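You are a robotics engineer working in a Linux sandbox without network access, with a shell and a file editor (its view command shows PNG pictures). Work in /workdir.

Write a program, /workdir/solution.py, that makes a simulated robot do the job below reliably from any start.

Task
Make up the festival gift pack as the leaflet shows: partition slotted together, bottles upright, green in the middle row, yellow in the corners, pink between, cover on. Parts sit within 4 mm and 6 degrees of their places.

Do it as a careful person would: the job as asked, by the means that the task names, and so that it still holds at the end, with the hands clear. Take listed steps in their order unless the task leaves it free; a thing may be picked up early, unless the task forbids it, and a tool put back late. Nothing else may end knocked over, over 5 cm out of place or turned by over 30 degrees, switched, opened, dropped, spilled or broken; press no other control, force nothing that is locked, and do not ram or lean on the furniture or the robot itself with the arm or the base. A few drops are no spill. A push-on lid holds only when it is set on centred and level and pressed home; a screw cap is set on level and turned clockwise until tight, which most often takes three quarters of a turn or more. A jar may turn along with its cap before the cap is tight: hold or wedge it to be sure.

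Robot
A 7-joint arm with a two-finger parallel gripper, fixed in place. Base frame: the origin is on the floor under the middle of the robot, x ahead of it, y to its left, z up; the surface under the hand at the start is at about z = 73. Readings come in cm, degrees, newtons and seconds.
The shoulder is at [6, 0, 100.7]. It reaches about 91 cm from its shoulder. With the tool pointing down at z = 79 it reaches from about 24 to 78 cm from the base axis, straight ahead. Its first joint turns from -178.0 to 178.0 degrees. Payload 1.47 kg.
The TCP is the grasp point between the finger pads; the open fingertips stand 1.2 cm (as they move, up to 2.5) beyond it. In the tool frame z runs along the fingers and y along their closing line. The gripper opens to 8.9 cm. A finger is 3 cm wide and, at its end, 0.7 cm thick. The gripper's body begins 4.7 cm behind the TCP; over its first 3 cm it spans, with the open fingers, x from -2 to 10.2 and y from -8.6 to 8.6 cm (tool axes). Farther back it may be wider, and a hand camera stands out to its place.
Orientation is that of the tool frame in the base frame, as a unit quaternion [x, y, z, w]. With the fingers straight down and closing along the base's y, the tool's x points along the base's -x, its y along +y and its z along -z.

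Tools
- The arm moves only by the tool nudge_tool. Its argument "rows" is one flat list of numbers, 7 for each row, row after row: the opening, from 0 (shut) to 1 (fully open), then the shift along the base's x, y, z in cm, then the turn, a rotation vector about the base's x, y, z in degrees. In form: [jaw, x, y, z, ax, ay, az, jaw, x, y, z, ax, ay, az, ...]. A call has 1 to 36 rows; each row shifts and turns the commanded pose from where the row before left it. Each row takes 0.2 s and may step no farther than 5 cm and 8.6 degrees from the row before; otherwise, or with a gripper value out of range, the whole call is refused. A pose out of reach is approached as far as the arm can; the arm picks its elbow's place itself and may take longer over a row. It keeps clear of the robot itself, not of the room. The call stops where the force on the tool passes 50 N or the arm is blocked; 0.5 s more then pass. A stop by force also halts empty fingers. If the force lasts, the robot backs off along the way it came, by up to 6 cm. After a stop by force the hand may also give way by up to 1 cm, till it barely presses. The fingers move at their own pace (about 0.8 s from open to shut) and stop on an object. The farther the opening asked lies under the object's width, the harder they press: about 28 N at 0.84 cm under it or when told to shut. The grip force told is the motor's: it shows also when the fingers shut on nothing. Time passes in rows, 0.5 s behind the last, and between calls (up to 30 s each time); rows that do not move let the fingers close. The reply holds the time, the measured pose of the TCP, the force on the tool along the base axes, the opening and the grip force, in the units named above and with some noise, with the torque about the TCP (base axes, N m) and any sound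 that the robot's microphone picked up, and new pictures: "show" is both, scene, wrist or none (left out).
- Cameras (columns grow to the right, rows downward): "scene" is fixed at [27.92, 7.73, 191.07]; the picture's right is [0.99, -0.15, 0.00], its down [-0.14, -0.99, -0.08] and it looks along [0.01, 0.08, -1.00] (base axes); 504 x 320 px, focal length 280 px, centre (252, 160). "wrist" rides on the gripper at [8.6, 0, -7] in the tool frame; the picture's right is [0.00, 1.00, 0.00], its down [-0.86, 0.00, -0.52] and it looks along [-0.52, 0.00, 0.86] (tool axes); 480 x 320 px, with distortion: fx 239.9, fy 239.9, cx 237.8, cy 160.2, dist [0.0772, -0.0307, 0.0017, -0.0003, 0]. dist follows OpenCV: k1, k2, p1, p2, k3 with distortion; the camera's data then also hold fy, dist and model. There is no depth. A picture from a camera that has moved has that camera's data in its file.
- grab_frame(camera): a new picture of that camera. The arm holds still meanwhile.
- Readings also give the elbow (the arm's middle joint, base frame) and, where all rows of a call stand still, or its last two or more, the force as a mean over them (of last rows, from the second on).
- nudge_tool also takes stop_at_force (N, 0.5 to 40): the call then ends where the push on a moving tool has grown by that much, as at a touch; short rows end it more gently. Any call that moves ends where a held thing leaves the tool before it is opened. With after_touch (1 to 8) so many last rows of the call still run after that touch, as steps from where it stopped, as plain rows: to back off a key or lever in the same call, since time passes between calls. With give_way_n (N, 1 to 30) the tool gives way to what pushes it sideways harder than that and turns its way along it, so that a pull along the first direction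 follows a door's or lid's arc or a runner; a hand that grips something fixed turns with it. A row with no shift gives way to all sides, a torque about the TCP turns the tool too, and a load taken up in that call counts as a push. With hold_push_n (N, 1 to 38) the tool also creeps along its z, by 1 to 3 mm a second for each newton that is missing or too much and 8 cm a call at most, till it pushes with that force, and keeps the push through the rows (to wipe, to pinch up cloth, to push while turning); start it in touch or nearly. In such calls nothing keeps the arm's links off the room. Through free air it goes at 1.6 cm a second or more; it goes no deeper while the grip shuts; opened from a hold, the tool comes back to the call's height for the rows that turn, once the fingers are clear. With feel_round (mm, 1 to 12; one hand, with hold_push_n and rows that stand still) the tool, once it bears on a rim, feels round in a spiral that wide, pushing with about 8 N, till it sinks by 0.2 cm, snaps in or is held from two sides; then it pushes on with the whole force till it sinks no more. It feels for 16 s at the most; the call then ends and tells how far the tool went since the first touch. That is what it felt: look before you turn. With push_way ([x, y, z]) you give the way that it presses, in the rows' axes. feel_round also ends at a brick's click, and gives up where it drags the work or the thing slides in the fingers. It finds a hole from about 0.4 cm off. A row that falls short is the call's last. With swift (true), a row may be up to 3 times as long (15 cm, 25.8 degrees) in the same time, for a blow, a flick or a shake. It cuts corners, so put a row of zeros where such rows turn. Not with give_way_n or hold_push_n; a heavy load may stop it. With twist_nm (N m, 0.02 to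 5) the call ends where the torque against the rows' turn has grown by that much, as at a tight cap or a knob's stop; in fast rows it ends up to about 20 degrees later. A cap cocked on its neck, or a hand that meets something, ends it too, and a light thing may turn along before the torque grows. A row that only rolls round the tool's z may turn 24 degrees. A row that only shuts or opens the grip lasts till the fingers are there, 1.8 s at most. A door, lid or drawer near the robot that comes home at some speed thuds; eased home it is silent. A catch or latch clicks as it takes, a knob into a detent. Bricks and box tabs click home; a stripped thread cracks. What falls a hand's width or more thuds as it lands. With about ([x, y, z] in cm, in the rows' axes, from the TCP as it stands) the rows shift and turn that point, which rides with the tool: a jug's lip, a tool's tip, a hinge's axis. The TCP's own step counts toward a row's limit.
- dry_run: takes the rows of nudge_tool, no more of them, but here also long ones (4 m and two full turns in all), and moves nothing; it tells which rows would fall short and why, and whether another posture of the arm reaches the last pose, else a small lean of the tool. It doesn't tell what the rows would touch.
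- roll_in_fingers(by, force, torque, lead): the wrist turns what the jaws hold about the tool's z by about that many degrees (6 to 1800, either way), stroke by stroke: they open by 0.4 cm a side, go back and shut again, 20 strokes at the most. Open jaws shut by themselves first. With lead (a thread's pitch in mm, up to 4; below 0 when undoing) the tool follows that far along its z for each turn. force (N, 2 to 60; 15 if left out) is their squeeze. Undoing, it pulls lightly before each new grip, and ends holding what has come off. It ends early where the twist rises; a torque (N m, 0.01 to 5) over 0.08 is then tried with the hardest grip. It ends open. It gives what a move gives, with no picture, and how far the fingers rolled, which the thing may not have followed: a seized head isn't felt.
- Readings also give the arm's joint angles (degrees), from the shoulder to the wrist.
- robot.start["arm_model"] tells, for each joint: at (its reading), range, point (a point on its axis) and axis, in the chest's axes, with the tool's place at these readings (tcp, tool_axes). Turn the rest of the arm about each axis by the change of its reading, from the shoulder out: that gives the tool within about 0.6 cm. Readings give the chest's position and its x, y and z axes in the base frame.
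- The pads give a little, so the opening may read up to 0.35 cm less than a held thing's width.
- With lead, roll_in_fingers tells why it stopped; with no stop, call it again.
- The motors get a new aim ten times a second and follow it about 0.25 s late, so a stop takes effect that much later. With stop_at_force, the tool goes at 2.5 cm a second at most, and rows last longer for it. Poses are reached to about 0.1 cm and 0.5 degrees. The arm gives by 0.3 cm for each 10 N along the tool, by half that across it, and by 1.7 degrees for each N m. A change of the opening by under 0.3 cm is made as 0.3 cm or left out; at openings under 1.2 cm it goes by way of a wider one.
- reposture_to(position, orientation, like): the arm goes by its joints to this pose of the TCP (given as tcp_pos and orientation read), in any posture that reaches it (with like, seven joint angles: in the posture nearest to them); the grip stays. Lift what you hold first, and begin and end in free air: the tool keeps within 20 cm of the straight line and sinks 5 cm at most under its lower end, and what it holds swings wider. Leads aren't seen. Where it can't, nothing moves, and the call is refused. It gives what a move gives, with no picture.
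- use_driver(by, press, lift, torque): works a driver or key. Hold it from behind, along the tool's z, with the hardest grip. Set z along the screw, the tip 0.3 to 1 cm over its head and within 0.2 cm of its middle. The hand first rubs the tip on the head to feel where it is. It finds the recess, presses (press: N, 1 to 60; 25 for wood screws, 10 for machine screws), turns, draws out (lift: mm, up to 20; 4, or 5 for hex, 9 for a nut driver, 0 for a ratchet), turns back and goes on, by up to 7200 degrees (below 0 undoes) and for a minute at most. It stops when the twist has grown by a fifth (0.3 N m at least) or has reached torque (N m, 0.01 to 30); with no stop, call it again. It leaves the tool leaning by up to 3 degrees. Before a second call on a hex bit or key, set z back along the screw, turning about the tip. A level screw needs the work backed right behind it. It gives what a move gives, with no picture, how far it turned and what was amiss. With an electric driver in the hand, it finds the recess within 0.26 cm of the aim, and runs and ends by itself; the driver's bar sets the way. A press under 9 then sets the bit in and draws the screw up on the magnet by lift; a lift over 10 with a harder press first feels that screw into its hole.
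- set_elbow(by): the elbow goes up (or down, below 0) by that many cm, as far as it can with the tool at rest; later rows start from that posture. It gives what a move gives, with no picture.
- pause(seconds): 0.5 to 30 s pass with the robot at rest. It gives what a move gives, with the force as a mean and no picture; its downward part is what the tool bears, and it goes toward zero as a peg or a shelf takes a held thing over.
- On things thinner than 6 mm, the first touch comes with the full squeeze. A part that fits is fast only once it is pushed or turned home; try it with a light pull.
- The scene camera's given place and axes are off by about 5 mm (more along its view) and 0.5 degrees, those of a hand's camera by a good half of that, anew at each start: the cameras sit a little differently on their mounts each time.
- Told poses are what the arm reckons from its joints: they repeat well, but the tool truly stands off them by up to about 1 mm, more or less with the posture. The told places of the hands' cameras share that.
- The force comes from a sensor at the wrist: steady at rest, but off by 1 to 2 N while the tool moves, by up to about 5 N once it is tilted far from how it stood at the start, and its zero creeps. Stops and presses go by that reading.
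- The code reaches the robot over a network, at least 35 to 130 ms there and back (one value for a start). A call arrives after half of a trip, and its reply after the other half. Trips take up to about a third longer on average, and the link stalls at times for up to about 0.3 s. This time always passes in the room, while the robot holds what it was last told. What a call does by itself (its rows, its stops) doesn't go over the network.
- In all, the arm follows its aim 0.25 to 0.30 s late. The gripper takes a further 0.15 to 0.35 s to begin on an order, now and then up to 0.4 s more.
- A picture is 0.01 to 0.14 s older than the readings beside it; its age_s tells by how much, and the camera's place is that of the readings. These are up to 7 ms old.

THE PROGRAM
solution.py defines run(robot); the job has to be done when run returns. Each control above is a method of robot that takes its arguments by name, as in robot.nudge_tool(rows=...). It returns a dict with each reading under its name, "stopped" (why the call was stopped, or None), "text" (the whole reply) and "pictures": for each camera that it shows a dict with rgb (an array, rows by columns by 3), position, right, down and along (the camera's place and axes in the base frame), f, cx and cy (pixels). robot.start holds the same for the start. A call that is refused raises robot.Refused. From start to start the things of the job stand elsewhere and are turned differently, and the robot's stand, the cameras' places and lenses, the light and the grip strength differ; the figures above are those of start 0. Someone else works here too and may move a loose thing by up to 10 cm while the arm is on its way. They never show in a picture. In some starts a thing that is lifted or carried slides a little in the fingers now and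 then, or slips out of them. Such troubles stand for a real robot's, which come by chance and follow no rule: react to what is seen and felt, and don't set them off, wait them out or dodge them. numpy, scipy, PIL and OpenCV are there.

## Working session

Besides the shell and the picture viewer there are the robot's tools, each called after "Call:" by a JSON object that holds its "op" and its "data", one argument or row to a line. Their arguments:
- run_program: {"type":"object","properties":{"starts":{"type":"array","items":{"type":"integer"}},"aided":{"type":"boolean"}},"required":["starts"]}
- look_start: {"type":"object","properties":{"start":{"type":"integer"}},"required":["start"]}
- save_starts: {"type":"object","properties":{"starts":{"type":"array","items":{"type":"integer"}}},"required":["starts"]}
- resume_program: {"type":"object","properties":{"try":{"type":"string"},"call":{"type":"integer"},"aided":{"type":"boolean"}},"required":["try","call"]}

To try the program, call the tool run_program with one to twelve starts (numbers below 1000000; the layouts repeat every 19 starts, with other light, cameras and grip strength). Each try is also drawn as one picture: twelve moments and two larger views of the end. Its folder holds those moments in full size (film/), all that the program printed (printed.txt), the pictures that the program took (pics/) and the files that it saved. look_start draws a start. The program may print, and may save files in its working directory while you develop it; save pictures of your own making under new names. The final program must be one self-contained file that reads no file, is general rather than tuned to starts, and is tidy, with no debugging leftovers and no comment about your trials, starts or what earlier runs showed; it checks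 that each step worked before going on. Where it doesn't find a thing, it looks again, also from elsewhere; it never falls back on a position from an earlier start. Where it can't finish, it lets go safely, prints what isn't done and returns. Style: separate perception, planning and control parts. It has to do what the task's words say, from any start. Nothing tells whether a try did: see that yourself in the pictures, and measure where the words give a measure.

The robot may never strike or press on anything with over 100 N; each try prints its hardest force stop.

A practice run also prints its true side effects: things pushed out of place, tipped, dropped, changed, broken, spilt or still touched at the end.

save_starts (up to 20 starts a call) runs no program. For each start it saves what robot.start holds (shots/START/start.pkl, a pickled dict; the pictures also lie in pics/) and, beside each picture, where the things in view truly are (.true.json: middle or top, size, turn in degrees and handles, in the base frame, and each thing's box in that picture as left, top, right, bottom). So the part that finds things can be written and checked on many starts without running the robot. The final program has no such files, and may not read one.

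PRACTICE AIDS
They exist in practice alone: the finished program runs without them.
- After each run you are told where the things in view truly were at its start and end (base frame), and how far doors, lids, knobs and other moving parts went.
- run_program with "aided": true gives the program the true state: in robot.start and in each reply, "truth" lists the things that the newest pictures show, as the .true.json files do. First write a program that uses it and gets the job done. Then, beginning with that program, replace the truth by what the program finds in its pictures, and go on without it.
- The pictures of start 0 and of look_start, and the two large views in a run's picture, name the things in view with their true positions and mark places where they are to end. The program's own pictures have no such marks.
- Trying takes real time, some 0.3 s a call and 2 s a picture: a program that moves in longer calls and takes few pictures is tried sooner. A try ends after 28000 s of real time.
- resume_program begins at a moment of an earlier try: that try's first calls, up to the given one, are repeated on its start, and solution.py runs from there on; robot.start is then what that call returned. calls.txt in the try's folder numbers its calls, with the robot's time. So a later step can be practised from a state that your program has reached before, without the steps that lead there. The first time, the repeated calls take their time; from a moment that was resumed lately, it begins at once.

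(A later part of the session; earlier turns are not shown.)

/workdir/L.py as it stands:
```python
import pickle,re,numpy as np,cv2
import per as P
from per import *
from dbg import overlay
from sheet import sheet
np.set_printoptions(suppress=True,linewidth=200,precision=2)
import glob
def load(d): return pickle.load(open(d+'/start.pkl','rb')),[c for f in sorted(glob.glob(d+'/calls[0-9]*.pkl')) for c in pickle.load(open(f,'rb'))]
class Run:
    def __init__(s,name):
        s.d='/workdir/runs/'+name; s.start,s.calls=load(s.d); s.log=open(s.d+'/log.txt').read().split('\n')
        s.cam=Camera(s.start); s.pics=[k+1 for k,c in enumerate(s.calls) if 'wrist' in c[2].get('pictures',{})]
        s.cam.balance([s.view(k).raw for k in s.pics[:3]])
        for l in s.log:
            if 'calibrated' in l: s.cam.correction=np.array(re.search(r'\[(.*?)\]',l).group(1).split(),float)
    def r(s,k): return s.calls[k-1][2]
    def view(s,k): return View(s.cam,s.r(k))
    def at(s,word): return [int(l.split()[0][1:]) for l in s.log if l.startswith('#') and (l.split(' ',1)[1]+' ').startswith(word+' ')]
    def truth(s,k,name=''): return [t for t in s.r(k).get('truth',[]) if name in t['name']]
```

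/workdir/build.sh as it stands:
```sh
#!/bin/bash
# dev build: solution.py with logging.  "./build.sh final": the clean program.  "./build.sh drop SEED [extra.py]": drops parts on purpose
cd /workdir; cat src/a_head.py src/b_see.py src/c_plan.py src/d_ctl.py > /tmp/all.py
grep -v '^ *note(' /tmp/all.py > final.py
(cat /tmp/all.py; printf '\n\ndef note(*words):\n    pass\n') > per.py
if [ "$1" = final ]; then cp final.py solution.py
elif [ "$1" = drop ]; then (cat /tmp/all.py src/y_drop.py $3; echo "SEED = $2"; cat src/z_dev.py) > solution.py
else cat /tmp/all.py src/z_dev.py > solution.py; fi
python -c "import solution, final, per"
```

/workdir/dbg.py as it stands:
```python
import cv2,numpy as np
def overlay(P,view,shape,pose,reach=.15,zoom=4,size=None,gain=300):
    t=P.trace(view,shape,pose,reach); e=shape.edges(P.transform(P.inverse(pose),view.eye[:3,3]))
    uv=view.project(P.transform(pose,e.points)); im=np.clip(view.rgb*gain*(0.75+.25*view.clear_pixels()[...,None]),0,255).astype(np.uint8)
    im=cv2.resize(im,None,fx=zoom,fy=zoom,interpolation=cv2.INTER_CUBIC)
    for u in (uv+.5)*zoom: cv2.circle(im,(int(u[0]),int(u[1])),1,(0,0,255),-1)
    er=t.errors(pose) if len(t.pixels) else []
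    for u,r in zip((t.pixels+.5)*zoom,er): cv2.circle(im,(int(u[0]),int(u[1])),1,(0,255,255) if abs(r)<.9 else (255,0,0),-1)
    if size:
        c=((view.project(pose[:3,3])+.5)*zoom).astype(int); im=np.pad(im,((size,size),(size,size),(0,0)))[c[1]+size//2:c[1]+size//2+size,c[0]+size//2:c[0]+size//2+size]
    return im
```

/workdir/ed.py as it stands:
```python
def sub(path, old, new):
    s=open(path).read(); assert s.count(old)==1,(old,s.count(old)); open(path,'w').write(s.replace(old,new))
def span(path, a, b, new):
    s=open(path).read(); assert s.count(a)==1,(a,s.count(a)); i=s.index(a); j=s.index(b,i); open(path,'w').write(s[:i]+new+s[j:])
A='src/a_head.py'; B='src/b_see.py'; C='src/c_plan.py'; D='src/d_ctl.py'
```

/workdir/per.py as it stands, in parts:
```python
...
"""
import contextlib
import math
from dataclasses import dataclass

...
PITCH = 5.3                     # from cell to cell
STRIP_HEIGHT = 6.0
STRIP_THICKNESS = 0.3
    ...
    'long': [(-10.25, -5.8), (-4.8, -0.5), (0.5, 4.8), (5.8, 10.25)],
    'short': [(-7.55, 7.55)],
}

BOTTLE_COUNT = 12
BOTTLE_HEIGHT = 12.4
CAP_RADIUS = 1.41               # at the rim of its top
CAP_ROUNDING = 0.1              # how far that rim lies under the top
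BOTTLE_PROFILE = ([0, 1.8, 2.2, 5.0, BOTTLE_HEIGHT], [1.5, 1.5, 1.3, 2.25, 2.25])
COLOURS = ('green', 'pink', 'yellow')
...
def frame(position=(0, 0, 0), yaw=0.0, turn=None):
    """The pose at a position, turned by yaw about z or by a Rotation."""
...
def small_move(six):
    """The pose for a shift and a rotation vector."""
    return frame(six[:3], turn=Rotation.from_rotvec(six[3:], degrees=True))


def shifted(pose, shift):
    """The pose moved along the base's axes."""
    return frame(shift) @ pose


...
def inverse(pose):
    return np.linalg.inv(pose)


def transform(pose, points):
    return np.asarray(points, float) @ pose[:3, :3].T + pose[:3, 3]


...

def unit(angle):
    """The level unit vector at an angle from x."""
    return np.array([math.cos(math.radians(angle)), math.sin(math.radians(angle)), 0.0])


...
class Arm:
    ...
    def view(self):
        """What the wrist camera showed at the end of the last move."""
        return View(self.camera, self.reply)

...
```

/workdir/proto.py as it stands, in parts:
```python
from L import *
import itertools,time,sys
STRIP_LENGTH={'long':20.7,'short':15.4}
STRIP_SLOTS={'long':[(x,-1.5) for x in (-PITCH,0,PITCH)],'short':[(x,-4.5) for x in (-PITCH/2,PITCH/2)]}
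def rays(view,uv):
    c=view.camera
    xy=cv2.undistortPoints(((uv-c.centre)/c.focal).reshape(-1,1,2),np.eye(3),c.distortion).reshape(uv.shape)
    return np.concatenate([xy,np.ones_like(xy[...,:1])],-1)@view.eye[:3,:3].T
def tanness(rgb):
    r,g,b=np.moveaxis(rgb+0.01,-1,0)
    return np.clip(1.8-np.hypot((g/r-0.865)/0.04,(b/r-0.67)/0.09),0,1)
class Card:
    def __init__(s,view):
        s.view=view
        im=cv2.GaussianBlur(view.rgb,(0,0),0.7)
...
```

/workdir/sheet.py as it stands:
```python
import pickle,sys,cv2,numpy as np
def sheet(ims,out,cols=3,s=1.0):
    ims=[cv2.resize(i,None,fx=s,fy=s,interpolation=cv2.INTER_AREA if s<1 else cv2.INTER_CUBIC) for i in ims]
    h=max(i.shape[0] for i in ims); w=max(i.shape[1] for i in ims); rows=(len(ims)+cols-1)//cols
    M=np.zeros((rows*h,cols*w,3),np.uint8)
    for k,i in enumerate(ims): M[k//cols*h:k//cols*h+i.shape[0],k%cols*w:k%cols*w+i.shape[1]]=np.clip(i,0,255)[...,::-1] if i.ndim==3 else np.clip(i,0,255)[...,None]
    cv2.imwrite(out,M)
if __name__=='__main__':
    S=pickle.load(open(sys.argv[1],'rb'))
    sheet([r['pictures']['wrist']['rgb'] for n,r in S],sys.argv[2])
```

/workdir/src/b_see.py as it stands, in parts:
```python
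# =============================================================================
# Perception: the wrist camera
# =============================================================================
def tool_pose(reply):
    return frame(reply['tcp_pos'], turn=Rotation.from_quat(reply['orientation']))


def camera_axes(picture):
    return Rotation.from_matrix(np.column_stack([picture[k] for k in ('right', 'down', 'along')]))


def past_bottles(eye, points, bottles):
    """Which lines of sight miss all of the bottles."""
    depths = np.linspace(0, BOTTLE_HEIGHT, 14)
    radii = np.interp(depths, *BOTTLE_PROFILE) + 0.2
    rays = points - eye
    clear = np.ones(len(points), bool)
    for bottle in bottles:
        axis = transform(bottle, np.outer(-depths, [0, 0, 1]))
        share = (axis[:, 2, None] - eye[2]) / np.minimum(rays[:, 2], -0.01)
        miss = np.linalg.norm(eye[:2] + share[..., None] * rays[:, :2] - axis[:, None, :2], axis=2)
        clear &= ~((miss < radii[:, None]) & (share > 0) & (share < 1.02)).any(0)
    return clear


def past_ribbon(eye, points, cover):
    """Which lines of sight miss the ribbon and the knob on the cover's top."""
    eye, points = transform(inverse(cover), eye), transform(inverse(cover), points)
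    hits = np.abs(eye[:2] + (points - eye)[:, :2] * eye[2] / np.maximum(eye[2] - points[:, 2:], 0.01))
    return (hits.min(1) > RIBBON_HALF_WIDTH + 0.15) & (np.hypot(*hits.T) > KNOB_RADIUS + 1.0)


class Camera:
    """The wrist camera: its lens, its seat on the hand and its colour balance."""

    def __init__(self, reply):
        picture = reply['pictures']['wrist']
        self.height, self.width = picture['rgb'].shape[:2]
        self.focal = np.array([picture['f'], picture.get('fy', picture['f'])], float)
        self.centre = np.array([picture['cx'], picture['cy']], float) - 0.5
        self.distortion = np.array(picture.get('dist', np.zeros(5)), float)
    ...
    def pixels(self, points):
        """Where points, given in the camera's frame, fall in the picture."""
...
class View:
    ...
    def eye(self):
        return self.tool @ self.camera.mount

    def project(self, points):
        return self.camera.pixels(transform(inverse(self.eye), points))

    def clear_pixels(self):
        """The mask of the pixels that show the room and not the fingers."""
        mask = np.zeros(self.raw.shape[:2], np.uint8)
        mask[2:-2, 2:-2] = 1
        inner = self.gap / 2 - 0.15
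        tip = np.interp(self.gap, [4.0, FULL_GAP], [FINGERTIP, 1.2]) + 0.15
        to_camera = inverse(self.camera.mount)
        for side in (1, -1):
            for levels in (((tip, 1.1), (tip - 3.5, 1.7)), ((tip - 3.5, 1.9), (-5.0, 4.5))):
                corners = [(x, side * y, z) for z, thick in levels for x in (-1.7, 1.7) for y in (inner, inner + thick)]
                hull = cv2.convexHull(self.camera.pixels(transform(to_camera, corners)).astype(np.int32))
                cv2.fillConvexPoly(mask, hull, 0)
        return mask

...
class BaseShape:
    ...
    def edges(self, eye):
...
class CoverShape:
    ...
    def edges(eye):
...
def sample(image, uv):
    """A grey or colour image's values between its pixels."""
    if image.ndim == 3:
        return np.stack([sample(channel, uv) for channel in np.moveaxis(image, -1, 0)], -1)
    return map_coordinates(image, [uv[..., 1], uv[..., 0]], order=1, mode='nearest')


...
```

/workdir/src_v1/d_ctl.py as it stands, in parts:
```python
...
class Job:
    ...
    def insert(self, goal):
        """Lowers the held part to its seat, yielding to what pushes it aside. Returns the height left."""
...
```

View /workdir/v/b.png

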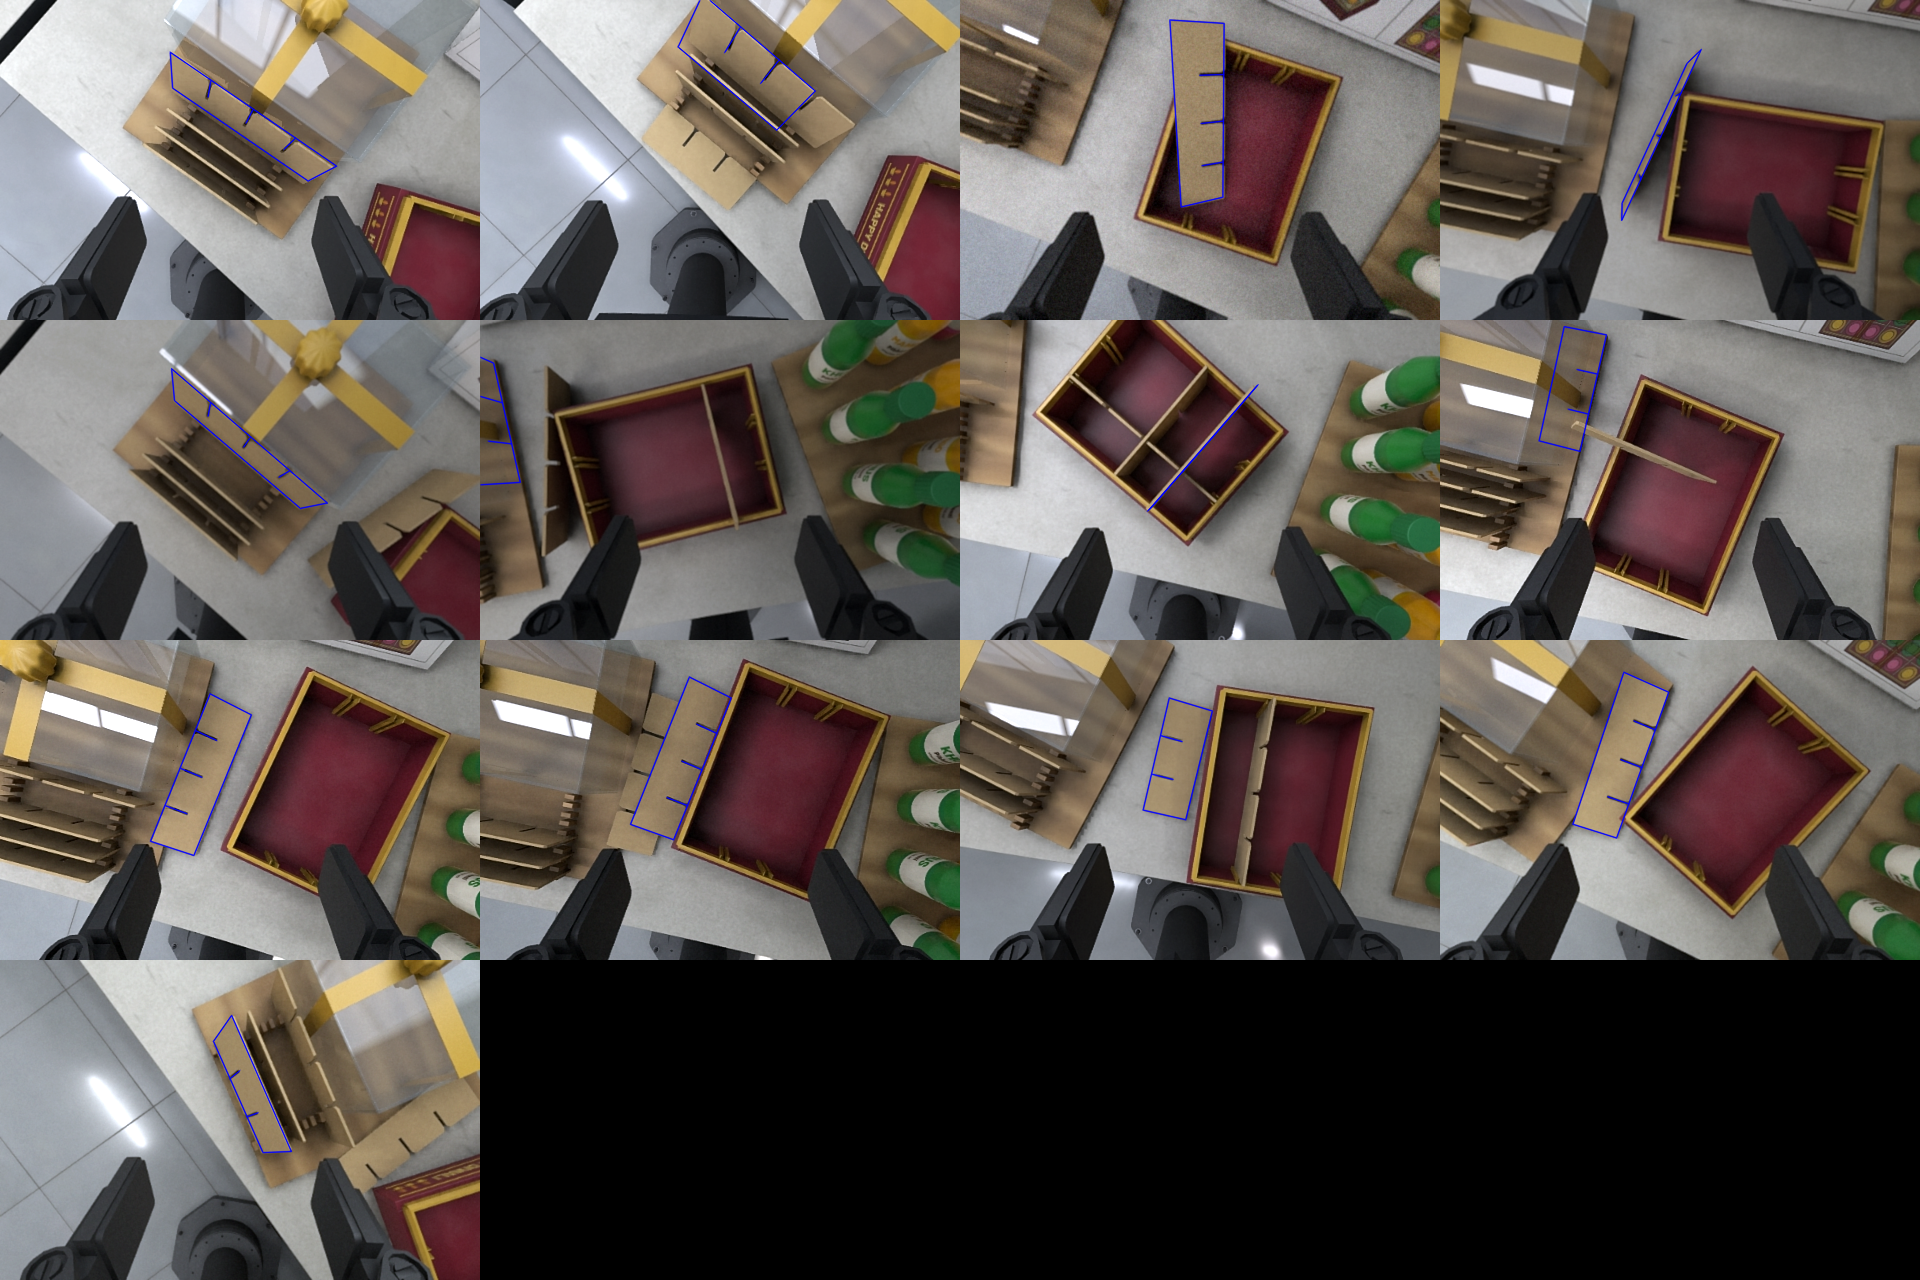

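View /workdir/v/a.png

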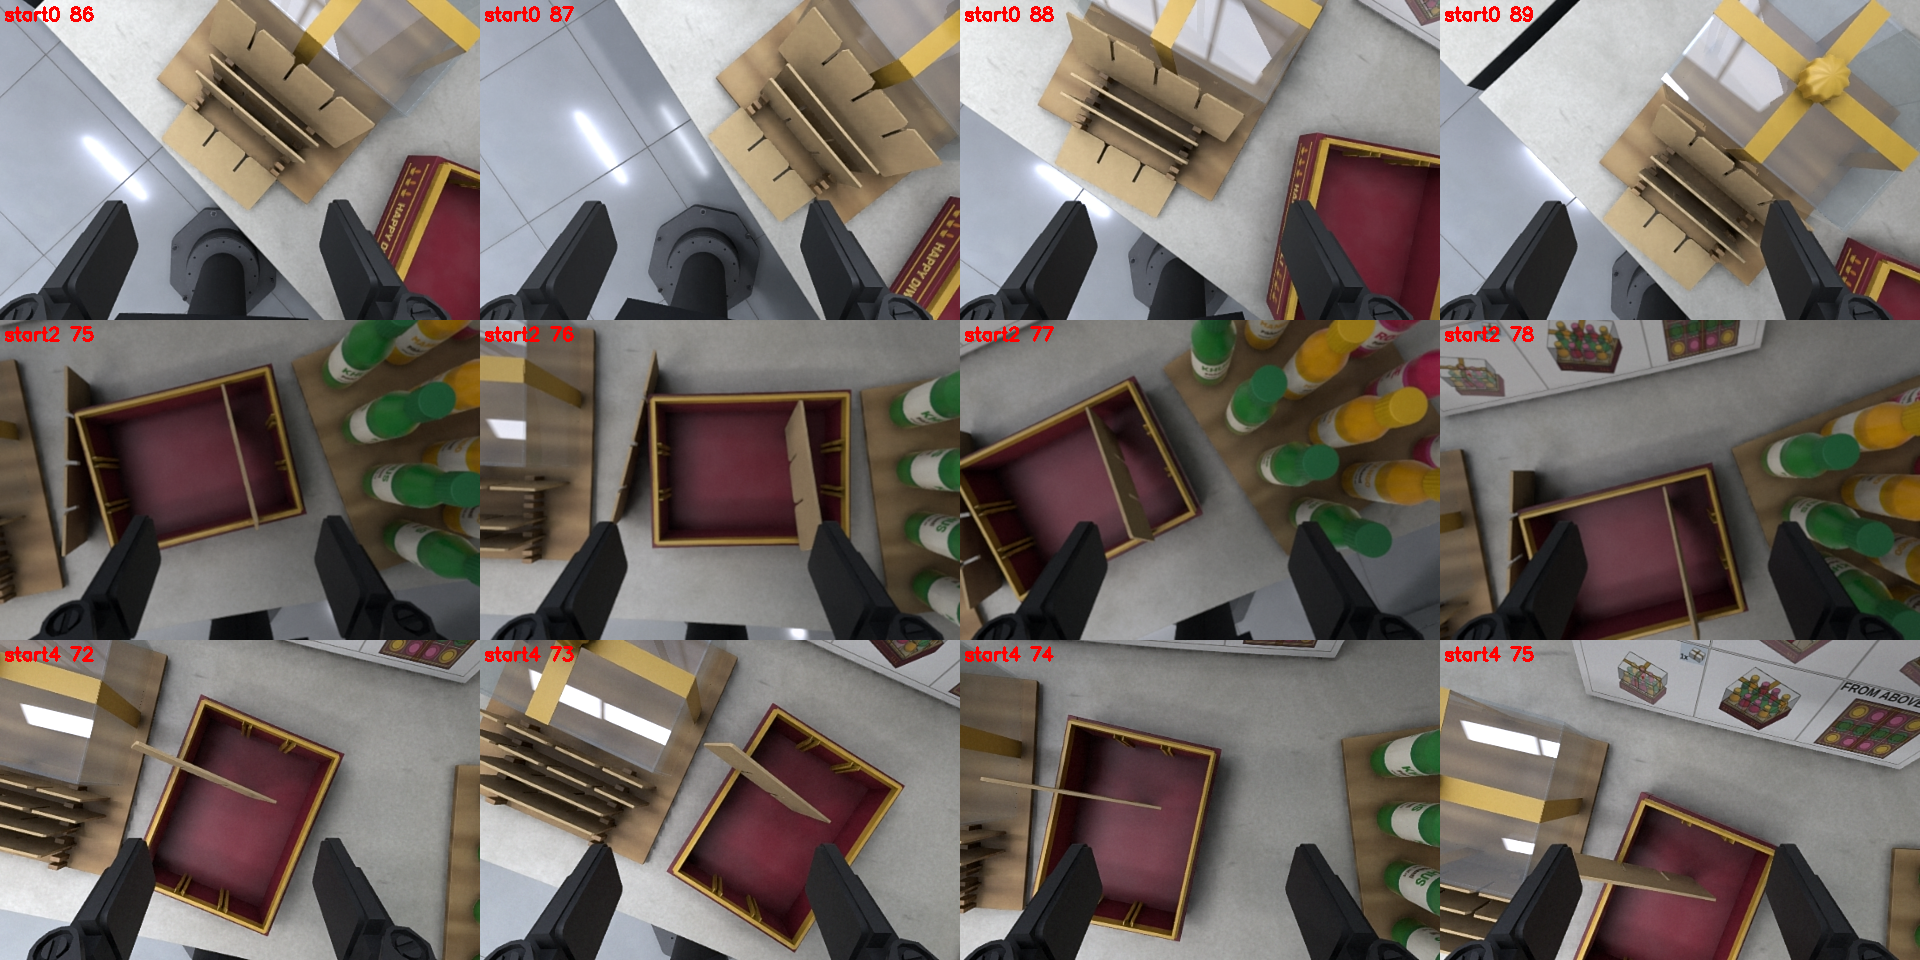

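```bash
cd /workdir && rm -rf src_v2 && cp -r src src_v2 && python - <<'EOF'
from ed import *
sub(A,"import contextlib\nimport math","import contextlib\nimport itertools\nimport math")
sub(A,"""    'short': [(-7.55, 7.55)],
}
""","""    'short': [(-7.55, 7.55)],
}
STRIP_LENGTH = {'long': 20.7, 'short': 15.4}
STRIP_SLOTS = {                 # their middles, along the strip and up from its centre
    'long': [(-PITCH, 1.5), (0, 1.5), (PITCH, 1.5)],
    'short': [(-PITCH / 2, -1.5), (PITCH / 2, -1.5)],
}
""")
sub(A,'''def shifted(pose, shift):''','''def small_moves(sixes):
    """The poses for an array of shifts and rotation vectors."""
    poses = np.tile(np.eye(4), (len(sixes), 1, 1))
    poses[:, :3, :3] = Rotation.from_rotvec(sixes[:, 3:], degrees=True).as_matrix()
    poses[:, :3, 3] = sixes[:, :3]
    return poses


def rolled(angle, height=0.0):
    """The turn about a line along x, at a height over the origin."""
    return frame((0, 0, height)) @ small_move((0, 0, 0, angle, 0, 0)) @ frame((0, 0, -height))


def shifted(pose, shift):''')
sub(A,'''def unit(angle):''','''def normalised(vectors):
    return vectors / (np.linalg.norm(vectors, axis=-1, keepdims=True) + 1e-9)


def unit(angle):''')
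sub(B,'''    def clear_pixels(self):''','''    def rays(self, pixels):
        """The lines of sight through pixels, in the base's axes."""
        camera = self.camera
        flat = cv2.undistortPoints(((pixels - camera.centre) / camera.focal).reshape(-1, 1, 2), np.eye(3), camera.distortion)
        return np.insert(flat.reshape(pixels.shape), 2, 1, axis=-1) @ self.eye[:3, :3].T

    def clear_pixels(self):''')
open('src/b_stray.py','w').write('''# =============================================================================
# Perception: finding a strip that has fallen, whichever way it lies
# =============================================================================
class CardMap:
    """A view's colours, and how much each of its pixels looks like the strips' card."""

    def __init__(self, view):
        image = cv2.GaussianBlur(view.rgb, (0, 0), 0.7)
        red, green, blue = np.moveaxis(cv2.blur(image, (3, 3)) + 0.01, -1, 0)
        card = np.clip(1.8 - np.hypot((green / red - 0.865) / 0.04, (blue / red - 0.67) / 0.09), 0, 1)
        self.view, self.eye = view, view.eye[:3, 3]
        self.layers = np.dstack([np.log(image + 0.03), card, view.clear_pixels()]).astype(np.float32)

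    def at(self, points):
        """The colour at each point of a table of points, how like card it is, and whether it is in sight."""
        parts = np.array_split(self.view.project(points).astype(np.float32), len(points) // 30000 + 1)
        values = np.vstack([cv2.remap(self.layers, uv, None, cv2.INTER_LINEAR) for uv in parts])
        return values[..., :3], values[..., 3] * values[..., 4], values[..., 4]

    def borders(self, inside, outside):
        """For pairs of points, how clearly the first is on card and the second off it."""
        (colour, card, _), (other, _, seen) = self.at(inside), self.at(outside)
        return card * seen * np.tanh(np.linalg.norm(colour - other, axis=-1) / 0.25)

    def segments(self):
        """The straight edges beside card, as pairs of lines of sight."""
        grey = np.clip(255 + 110 * self.layers, 0, 255).astype(np.uint8)
        found = [cv2.createLineSegmentDetector().detect(grey[..., channel].copy())[0] for channel in (0, 2)]
        ends = np.vstack(found).reshape(-1, 2, 2)
        near = cv2.dilate(self.layers[..., 3], np.ones((5, 5), np.uint8)) * self.layers[..., 4]
        return self.view.rays(ends[(np.linalg.norm(ends[:, 0] - ends[:, 1], axis=1) > 16) & (sample(near, ends.mean(1)) > 0.5)])


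def line_scores(maps, lines):
    """How well the views bear out that card ends at each of some lines in space."""
    along = lines[:, 1] - lines[:, 0]
    points = lines[:, :1] + np.linspace(0.1, 0.9, 6)[:, None] * along[:, None]
    scores = []
    for seen in maps:
        aside = 0.15 * normalised(np.cross(along, lines[:, 0] - seen.eye))[:, None]
        scores.append(np.max([seen.borders(points - side * aside, points + side * aside).mean(1) for side in (1, -1)], 0))
    return np.sort(scores, 0)[1:].mean(0)


def card_lines(maps, table):
    """The straight edges of card over the table, as pairs of points."""
    segments = [seen.segments() for seen in maps]
    planes = np.vstack([np.c_[np.cross(rays[:, 0], rays[:, 1]), -np.cross(rays[:, 0], rays[:, 1]) @ seen.eye]
                        for seen, rays in zip(maps, segments)])
    best = []
    for seen, rays in ((seen, rays) for seen, own in zip(maps, segments) for rays in own):
        lines = seen.eye - (planes @ np.r_[seen.eye, 1] / (rays @ planes[:, :3].T + 1e-12)).T[..., None] * rays
        along = lines[:, 1] - lines[:, 0]
        length = np.linalg.norm(along, axis=1)
        lines = lines[(np.abs(lines[..., 2] - table - 6) < 6.5).all(1) & (length < 21.5) & (np.abs(along[:, 2]) < 0.6 * length)]
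        if len(lines):
            scores = line_scores(maps, lines)
            best.append((scores.max() * np.linalg.norm(rays[0] - rays[1]) ** 0.5, lines[scores.argmax()]))
    kept = []
    for _, line in sorted(best, key=lambda entry: -entry[0]):
        if all(np.linalg.norm(np.cross(line - a, normalised(b - a)), axis=1).max() > 0.45 for a, b in kept):
            kept.append(line)
    return kept[:80]


def strips_along(line, kind, table):
    """All poses of a strip over the table that have the line on one of their long edges."""
    along = normalised(line[1] - line[0])
    across = normalised(np.cross([0, 0, 1], along))
    pose = frame(line.mean(0), turn=Rotation.from_matrix(np.column_stack([along, across, np.cross(along, across)])))
    room = max(0.0, STRIP_LENGTH[kind] - np.linalg.norm(line[1] - line[0])) / 2 + 0.3
    moves = small_moves(np.array([(x, 0, 0, roll, 0, 0) for x in np.arange(-room, room, 0.35) for roll in range(-120, 121, 12)]))
    poses = np.vstack([pose @ moves, pose @ moves @ frame((0, 0, STRIP_HEIGHT))])
    return poses[np.minimum(poses[:, 2, 3], poses[:, 2, 3] - STRIP_HEIGHT * poses[:, 2, 2]) > table - 0.5]


def face_outline(kind):
    """Points round a strip's face with their outward normals, as groups: top, bottom, ends and slots."""
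    half, slots = STRIP_LENGTH[kind] / 2, STRIP_SLOTS[kind]
    xs = [x for x in np.linspace(0.8 - half, half - 0.8, 10) if all(abs(x - slot) > 0.6 for slot, _ in slots)]
    groups = [[((x, 0, 3 * side), (0, 0, side)) for x in xs] for side in (1, -1)]
    groups.append([((side * half, 0, z), (side, 0, 0)) for side in (1, -1) for z in (-2, -0.7, 0.7, 2)])
    groups.append([((x - side * 0.23, 0, z + dz), (side, 0, 0)) for x, z in slots for side in (1, -1) for dz in (-0.9, 0, 0.9)])
    return [(np.array(group)[:, 0] - [0, 0, STRIP_HEIGHT / 2], np.array(group)[:, 1]) for group in groups]


def strip_scores(maps, kind, poses, margin):
    """How well the views bear out each pose, going by pairs of points a margin inside and outside the outline."""
    axes, scores = poses[:, :3, :3].transpose(0, 2, 1), []
    for seen in maps:
        facing = np.sign(((seen.eye - poses[:, :3, 3]) * axes[:, 1]).sum(1, keepdims=True))
        face = (poses[:, :3, 3] + facing * axes[:, 1] * STRIP_THICKNESS / 2)[:, None]
        scores.append([seen.borders(*(face + (points + side * margin * normals) @ axes for side in (-1, 1))).mean(1)
                       for points, normals in face_outline(kind)])
    return np.sqrt(np.sort(scores, 0)[-3:].mean(0)).mean(0) ** 2


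def polish_strip(maps, kind, pose):
    """The best pose near a guess, by a random search that narrows down, as (score, pose)."""
    middle, random = frame((0, 0, -STRIP_HEIGHT / 2)), np.random.default_rng(0)
    mean, spread = np.zeros(6), np.diag([0.4, 0.4, 0.4, 10, 2.5, 2.5]) ** 2
    for margin in np.linspace(0.35, 0.18, 8):
        moves = random.multivariate_normal(mean, spread, 250)
        best = moves[np.argsort(strip_scores(maps, kind, pose @ middle @ small_moves(moves) @ inverse(middle), margin))[-20:]]
        mean, spread = best.mean(0), 0.3 * spread + 0.8 * np.cov(best.T)
    pose = pose @ middle @ small_move(mean) @ inverse(middle)
    return strip_scores(maps, kind, pose[None], 0.25)[0], pose


def find_fallen_strips(views, kind, table):
    """The likeliest poses of a strip in several views, as (score, pose), best first."""
    maps = [CardMap(view) for view in views]
    poses = np.vstack([np.zeros((0, 4, 4))] + [strips_along(line, kind, table) for line in card_lines(maps, table)])
    if not len(poses):
        return []
    scores, found = strip_scores(maps, kind, poses, 0.3), []
    middles = poses[:, :3, 3] - poses[:, :3, 2] * STRIP_HEIGHT / 2
    for _ in range(10):
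        best = scores.argmax()
        found.append(polish_strip(maps, kind, poses[best]))
        scores[(np.linalg.norm(middles - middles[best], axis=1) < 1.5) & (poses[:, :3, 2] @ poses[best, :3, 2] > 0.8)] = 0
    return sorted(found, key=lambda entry: -entry[0])


''')
s=open('build.sh').read().replace('src/b_see.py src/c_plan','src/b_see.py src/b_stray.py src/c_plan'); open('build.sh','w').write(s)
open('t50.py','w').write('''from L import *
import time,sys
from multiprocessing import Pool
S=[('020_start0',44,'long',(9.2,56,78)),('020_start0',89,'short',(1.6,46.6,73.6)),('020_start1',30,'long',(27.9,52.8,77.8)),('020_start2',32,'long',(48.1,12.7,76)),
    ('020_start2',47,'long',(43.5,31.9,78.4)),('020_start2',78,'short',(45.5,-6.7,79.4)),('020_start3',79,'short',(34.7,46.5,80.6)),('020_start4',75,'short',(30.3,44.3,79.9)),
    ('020_start5',30,'long',(30.3,55,73.7)),('020_start5',46,'long',(34.8,54.6,73.6)),('020_start7',63,'short',(33.9,45.4,73.1)),('020_start8',45,'long',(54.7,31.1,73.9)),('020_start8',60,'short',(42.2,47.3,78))]
def job(a):
    n,k,kind,c=a; c=np.array(c); R=Run(n); views=[R.view(j) for j in range(k-3,k+1)]
    t=time.time(); out=find_fallen_strips(views,kind,73.0)
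    return ' '.join(map(str,(n,k,kind,f'{time.time()-t:.1f}s',[(round(float(s),2),round(float(np.linalg.norm(transform(p,(0,0,-3))-c)),1),round(np.degrees(np.arccos(p[2,2])))) for s,p in out[:6]],[t['tilt'] for t in R.truth(k) if np.linalg.norm(t['centre']-c)<.2])))
if __name__=='__main__':
    with Pool(3) as p: print('\\n'.join(p.map(job,S)))
''')
EOF
nproc; ./build.sh && python t50.py
```

```text
2
020_start0 44 long 11.8s [(0.87, 0.2, 31), (0.7, 0.7, 81), (0.69, 1.4, 74), (0.67, 1.5, 72), (0.67, 1.8, 114), (0.63, 1.1, 30)] [29]
020_start0 89 short 10.1s [(0.91, 13.2, 148), (0.82, 12.7, 119), (0.79, 12.5, 121), (0.79, 12.5, 121), (0.77, 13.7, 65), (0.77, 12.9, 93)] [98]
020_start1 30 long 15.2s [(0.97, 0.4, 110), (0.97, 0.4, 110), (0.95, 0.8, 105), (0.71, 0.5, 71), (0.65, 5.2, 110), (0.65, 5.2, 110)] [110]
020_start2 32 long 13.8s [(0.54, 0.2, 12), (0.49, 18.5, 97), (0.47, 18.9, 98), (0.47, 18.7, 93), (0.45, 13.2, 102), (0.45, 12.5, 23)] [11]
020_start2 47 long 16.2s [(0.72, 0.1, 20), (0.58, 8.8, 83), (0.58, 9.1, 110), (0.56, 20.1, 11), (0.53, 8.9, 71), (0.53, 9.1, 106)] [19]
020_start2 78 short 9.2s [(0.41, 28.4, 79), (0.41, 28.6, 100), (0.4, 27.9, 102), (0.4, 0.4, 21), (0.37, 28.6, 83), (0.37, 29.2, 52)] [22]
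020_start3 79 short 9.7s [(0.64, 0.6, 7), (0.58, 26.5, 80), (0.58, 26.2, 79), (0.57, 26.6, 83), (0.56, 27.8, 99), (0.53, 9.3, 98)] [7]
020_start4 75 short 7.8s [(0.48, 11.4, 15), (0.47, 15.9, 75), (0.47, 22.3, 78), (0.45, 15.2, 93), (0.44, 13.1, 46), (0.43, 19.0, 51)] [27]
020_start5 30 long 16.4s [(0.9, 0.1, 83), (0.89, 0.0, 83), (0.88, 0.0, 76), (0.62, 5.3, 79), (0.6, 0.1, 98), (0.59, 5.3, 83)] [83]
020_start5 46 long 11.2s [(0.78, 0.1, 90), (0.74, 0.1, 104), (0.74, 0.3, 78), (0.69, 4.5, 87), (0.58, 6.8, 88), (0.57, 6.8, 113)] [95]
020_start7 63 short 9.3s [(0.82, 0.3, 92), (0.72, 0.3, 80), (0.55, 20.7, 83), (0.55, 20.6, 90), (0.54, 22.2, 125), (0.54, 0.3, 92)] [90]
020_start8 45 long 12.1s [(0.92, 0.2, 97), (0.9, 0.3, 91), (0.87, 0.3, 105), (0.64, 5.2, 91), (0.64, 5.2, 106), (0.61, 0.2, 82)] [97]
020_start8 60 short 8.5s [(0.86, 0.3, 31), (0.86, 0.2, 32), (0.72, 0.8, 60), (0.68, 1.9, 106), (0.68, 2.7, 70), (0.66, 19.3, 81)] [28]
```

```bash
cd /workdir && cat > t51.py <<'EOF'
from L import *
import sys
R=Run(sys.argv[1]); k=int(sys.argv[2]); views=[R.view(j) for j in range(k-3,k+1)]
maps=[CardMap(v) for v in views]; Ls=card_lines(maps,73.0); print(len(Ls))
ims=[]
for m in maps:
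    v=m.view; im=np.ascontiguousarray(np.clip(v.rgb*320,0,255).astype(np.uint8))
    for i,l in enumerate(Ls): cv2.polylines(im,[np.rint(v.project(l)*8).astype(np.int32)],False,(0,0,255) if i<40 else (255,0,0),1,cv2.LINE_AA,3)
    ims.append(im)
ims+=[m.layers[...,3]*255 for m in maps]
sheet(ims,'v/a.png',4,1.0)
EOF
python t51.py 020_start0 89
```

```text
80
```

View /workdir/v/a.png

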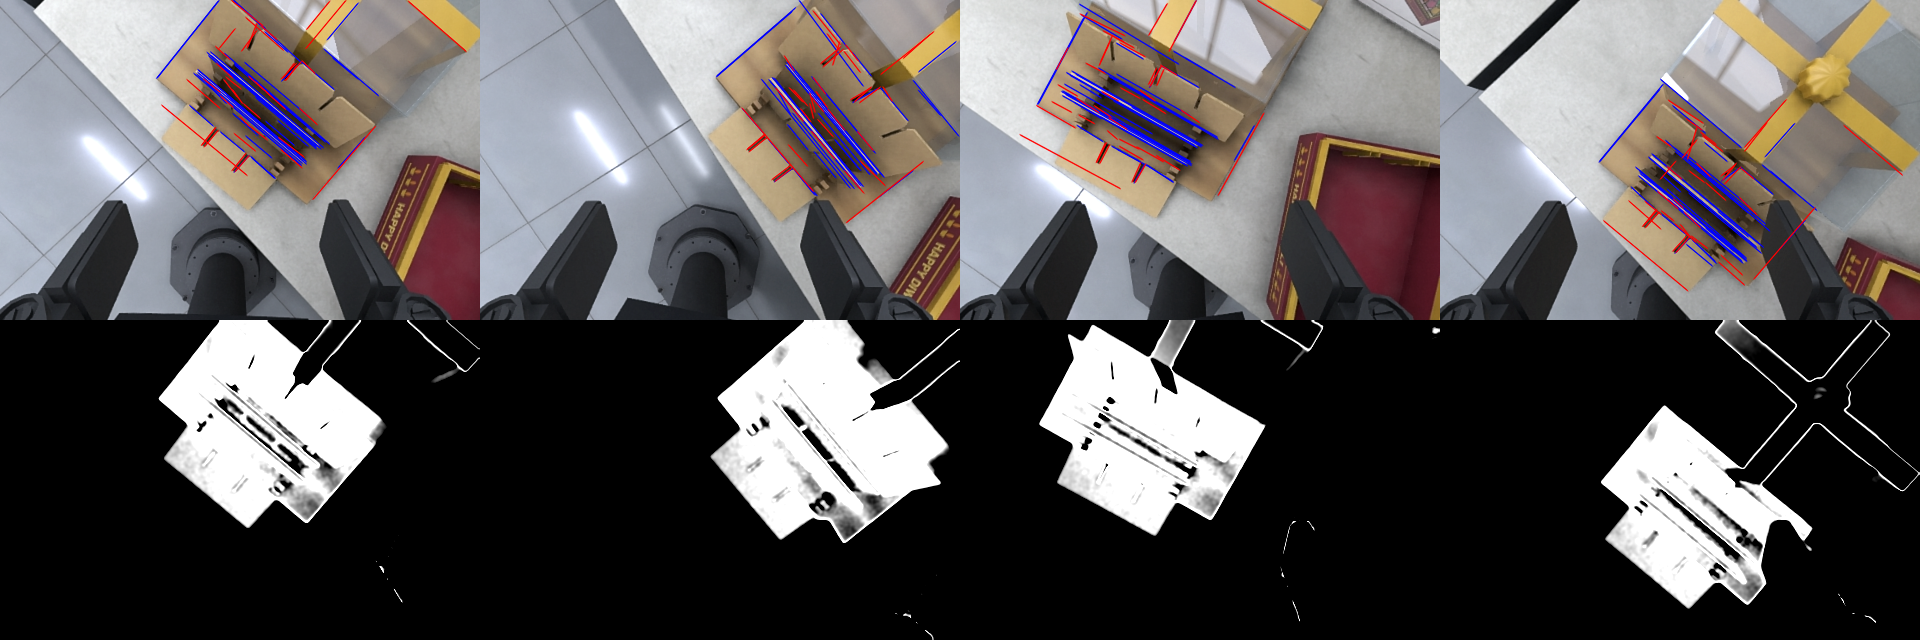

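```bash
cd /workdir && python - <<'EOF'
from ed import *
S='src/b_stray.py'
span(S,"        grey = np.clip(255 + 110","        near = cv2.dilate",'''        red, _, blue, _, _ = np.moveaxis(self.layers, -1, 0)
        images = [np.clip(image, 0, 255).astype(np.uint8) for image in (255 + 110 * red, 50 + 300 * (red - blue))]
        ends = np.vstack([cv2.createLineSegmentDetector().detect(image)[0] for image in images]).reshape(-1, 2, 2)
''')
span(S,"def strip_scores(","def polish_strip(",'''def strip_scores(maps, kind, poses, margin):
    """How well the views bear out each pose: a plain face of card that ends within a margin of the outline."""
    axes, scores = poses[:, :3, :3].transpose(0, 2, 1), []
    outline = face_outline(kind)
    within = np.vstack([outline[0][0] - [0, 0, depth] for depth in (0.7, 2.0, 3.3)])
    for seen in maps:
        facing = np.sign(((seen.eye - poses[:, :3, 3]) * axes[:, 1]).sum(1, keepdims=True))
        face = (poses[:, :3, 3] + facing * axes[:, 1] * STRIP_THICKNESS / 2)[:, None]
        colour, card, _ = seen.at(face + within @ axes)
        own = np.median(colour, 1, keepdims=True)
        groups = [seen.borders(*(face + (points + side * margin * normals) @ axes for side in (-1, 1)), own).mean(1)
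                  for points, normals in outline]
        scores.append(np.sqrt(groups).mean(0) ** 2 * (card * likeness(colour, own)).mean(1))
    return np.sort(scores, 0)[-3:].mean(0)


''')
span(S,"    def borders(","    def segments(",'''    def borders(self, inside, outside, own=None):
        """For pairs of points, how clearly the first is on card, of a strip's own colour, and the second off it."""
        (colour, card, _), (other, _, seen) = self.at(inside), self.at(outside)
        return card * seen * (1 - likeness(colour, other, 0.15)) * (1 if own is None else likeness(colour, own))

''')
sub(S,"class CardMap:",'''def likeness(colour, other, scale=0.4):
    return 1 / (1 + ((colour - other) ** 2).sum(-1) / scale ** 2)


class CardMap:''')
EOF
sed -i 's/Pool(3)/Pool(2)/' t50.py; ./build.sh && python t50.py
```

```text
020_start0 44 long 13.9s [(0.54, 0.2, 30), (0.54, 0.2, 30), (0.47, 0.2, 31), (0.34, 1.1, 61), (0.3, 1.3, 93), (0.29, 5.2, 23)] [29]
020_start0 89 short 9.1s [(0.52, 0.3, 102), (0.41, 13.7, 20), (0.41, 14.4, 41), (0.37, 14.8, 45), (0.35, 14.6, 42), (0.34, 13.6, 17)] [98]
020_start1 30 long 14.7s [(0.88, 0.3, 110), (0.88, 0.3, 110), (0.83, 0.7, 102), (0.82, 0.2, 111), (0.56, 0.3, 68), (0.53, 0.8, 76)] [110]
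020_start2 32 long 12.4s [(0.42, 0.2, 12), (0.38, 0.3, 12), (0.24, 5.2, 12), (0.23, 5.3, 12), (0.18, 9.3, 46), (0.16, 8.4, 47)] [11]
020_start2 47 long 13.5s [(0.52, 0.1, 19), (0.52, 0.1, 19), (0.51, 0.3, 19), (0.32, 20.1, 11), (0.3, 5.3, 20), (0.29, 5.3, 20)] [19]
020_start2 78 short 7.7s [(0.2, 28.8, 107), (0.2, 0.2, 21), (0.19, 29.0, 73), (0.19, 29.2, 73), (0.18, 29.5, 115), (0.18, 29.6, 70)] [22]
020_start3 79 short 7.9s [(0.41, 0.5, 7), (0.29, 27.3, 76), (0.29, 27.3, 75), (0.29, 27.7, 103), (0.29, 27.8, 104), (0.27, 28.1, 75)] [7]
020_start4 75 short 7.8s [(0.22, 13.0, 20), (0.22, 11.3, 13), (0.21, 12.1, 15), (0.19, 14.1, 129), (0.19, 15.4, 93), (0.19, 15.6, 88)] [27]
020_start5 30 long 13.0s [(0.59, 0.1, 81), (0.59, 0.2, 78), (0.59, 0.1, 83), (0.53, 0.3, 73), (0.41, 0.1, 100), (0.38, 0.2, 85)] [83]
020_start5 46 long 11.9s [(0.59, 0.1, 102), (0.59, 0.1, 98), (0.49, 0.7, 76), (0.41, 4.4, 86), (0.36, 6.8, 79), (0.35, 0.1, 91)] [95]
020_start7 63 short 7.7s [(0.68, 0.3, 96), (0.68, 0.3, 96), (0.4, 0.2, 91), (0.4, 0.2, 94), (0.24, 10.3, 17), (0.24, 11.1, 71)] [90]
020_start8 45 long 11.6s [(0.75, 0.3, 96), (0.75, 0.3, 96), (0.75, 0.3, 98), (0.75, 0.3, 93), (0.41, 0.3, 83), (0.41, 0.3, 83)] [97]
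020_start8 60 short 7.3s [(0.74, 0.3, 28), (0.7, 0.4, 28), (0.67, 0.4, 28), (0.47, 22.3, 82), (0.4, 19.4, 80), (0.36, 5.4, 27)] [28]
```

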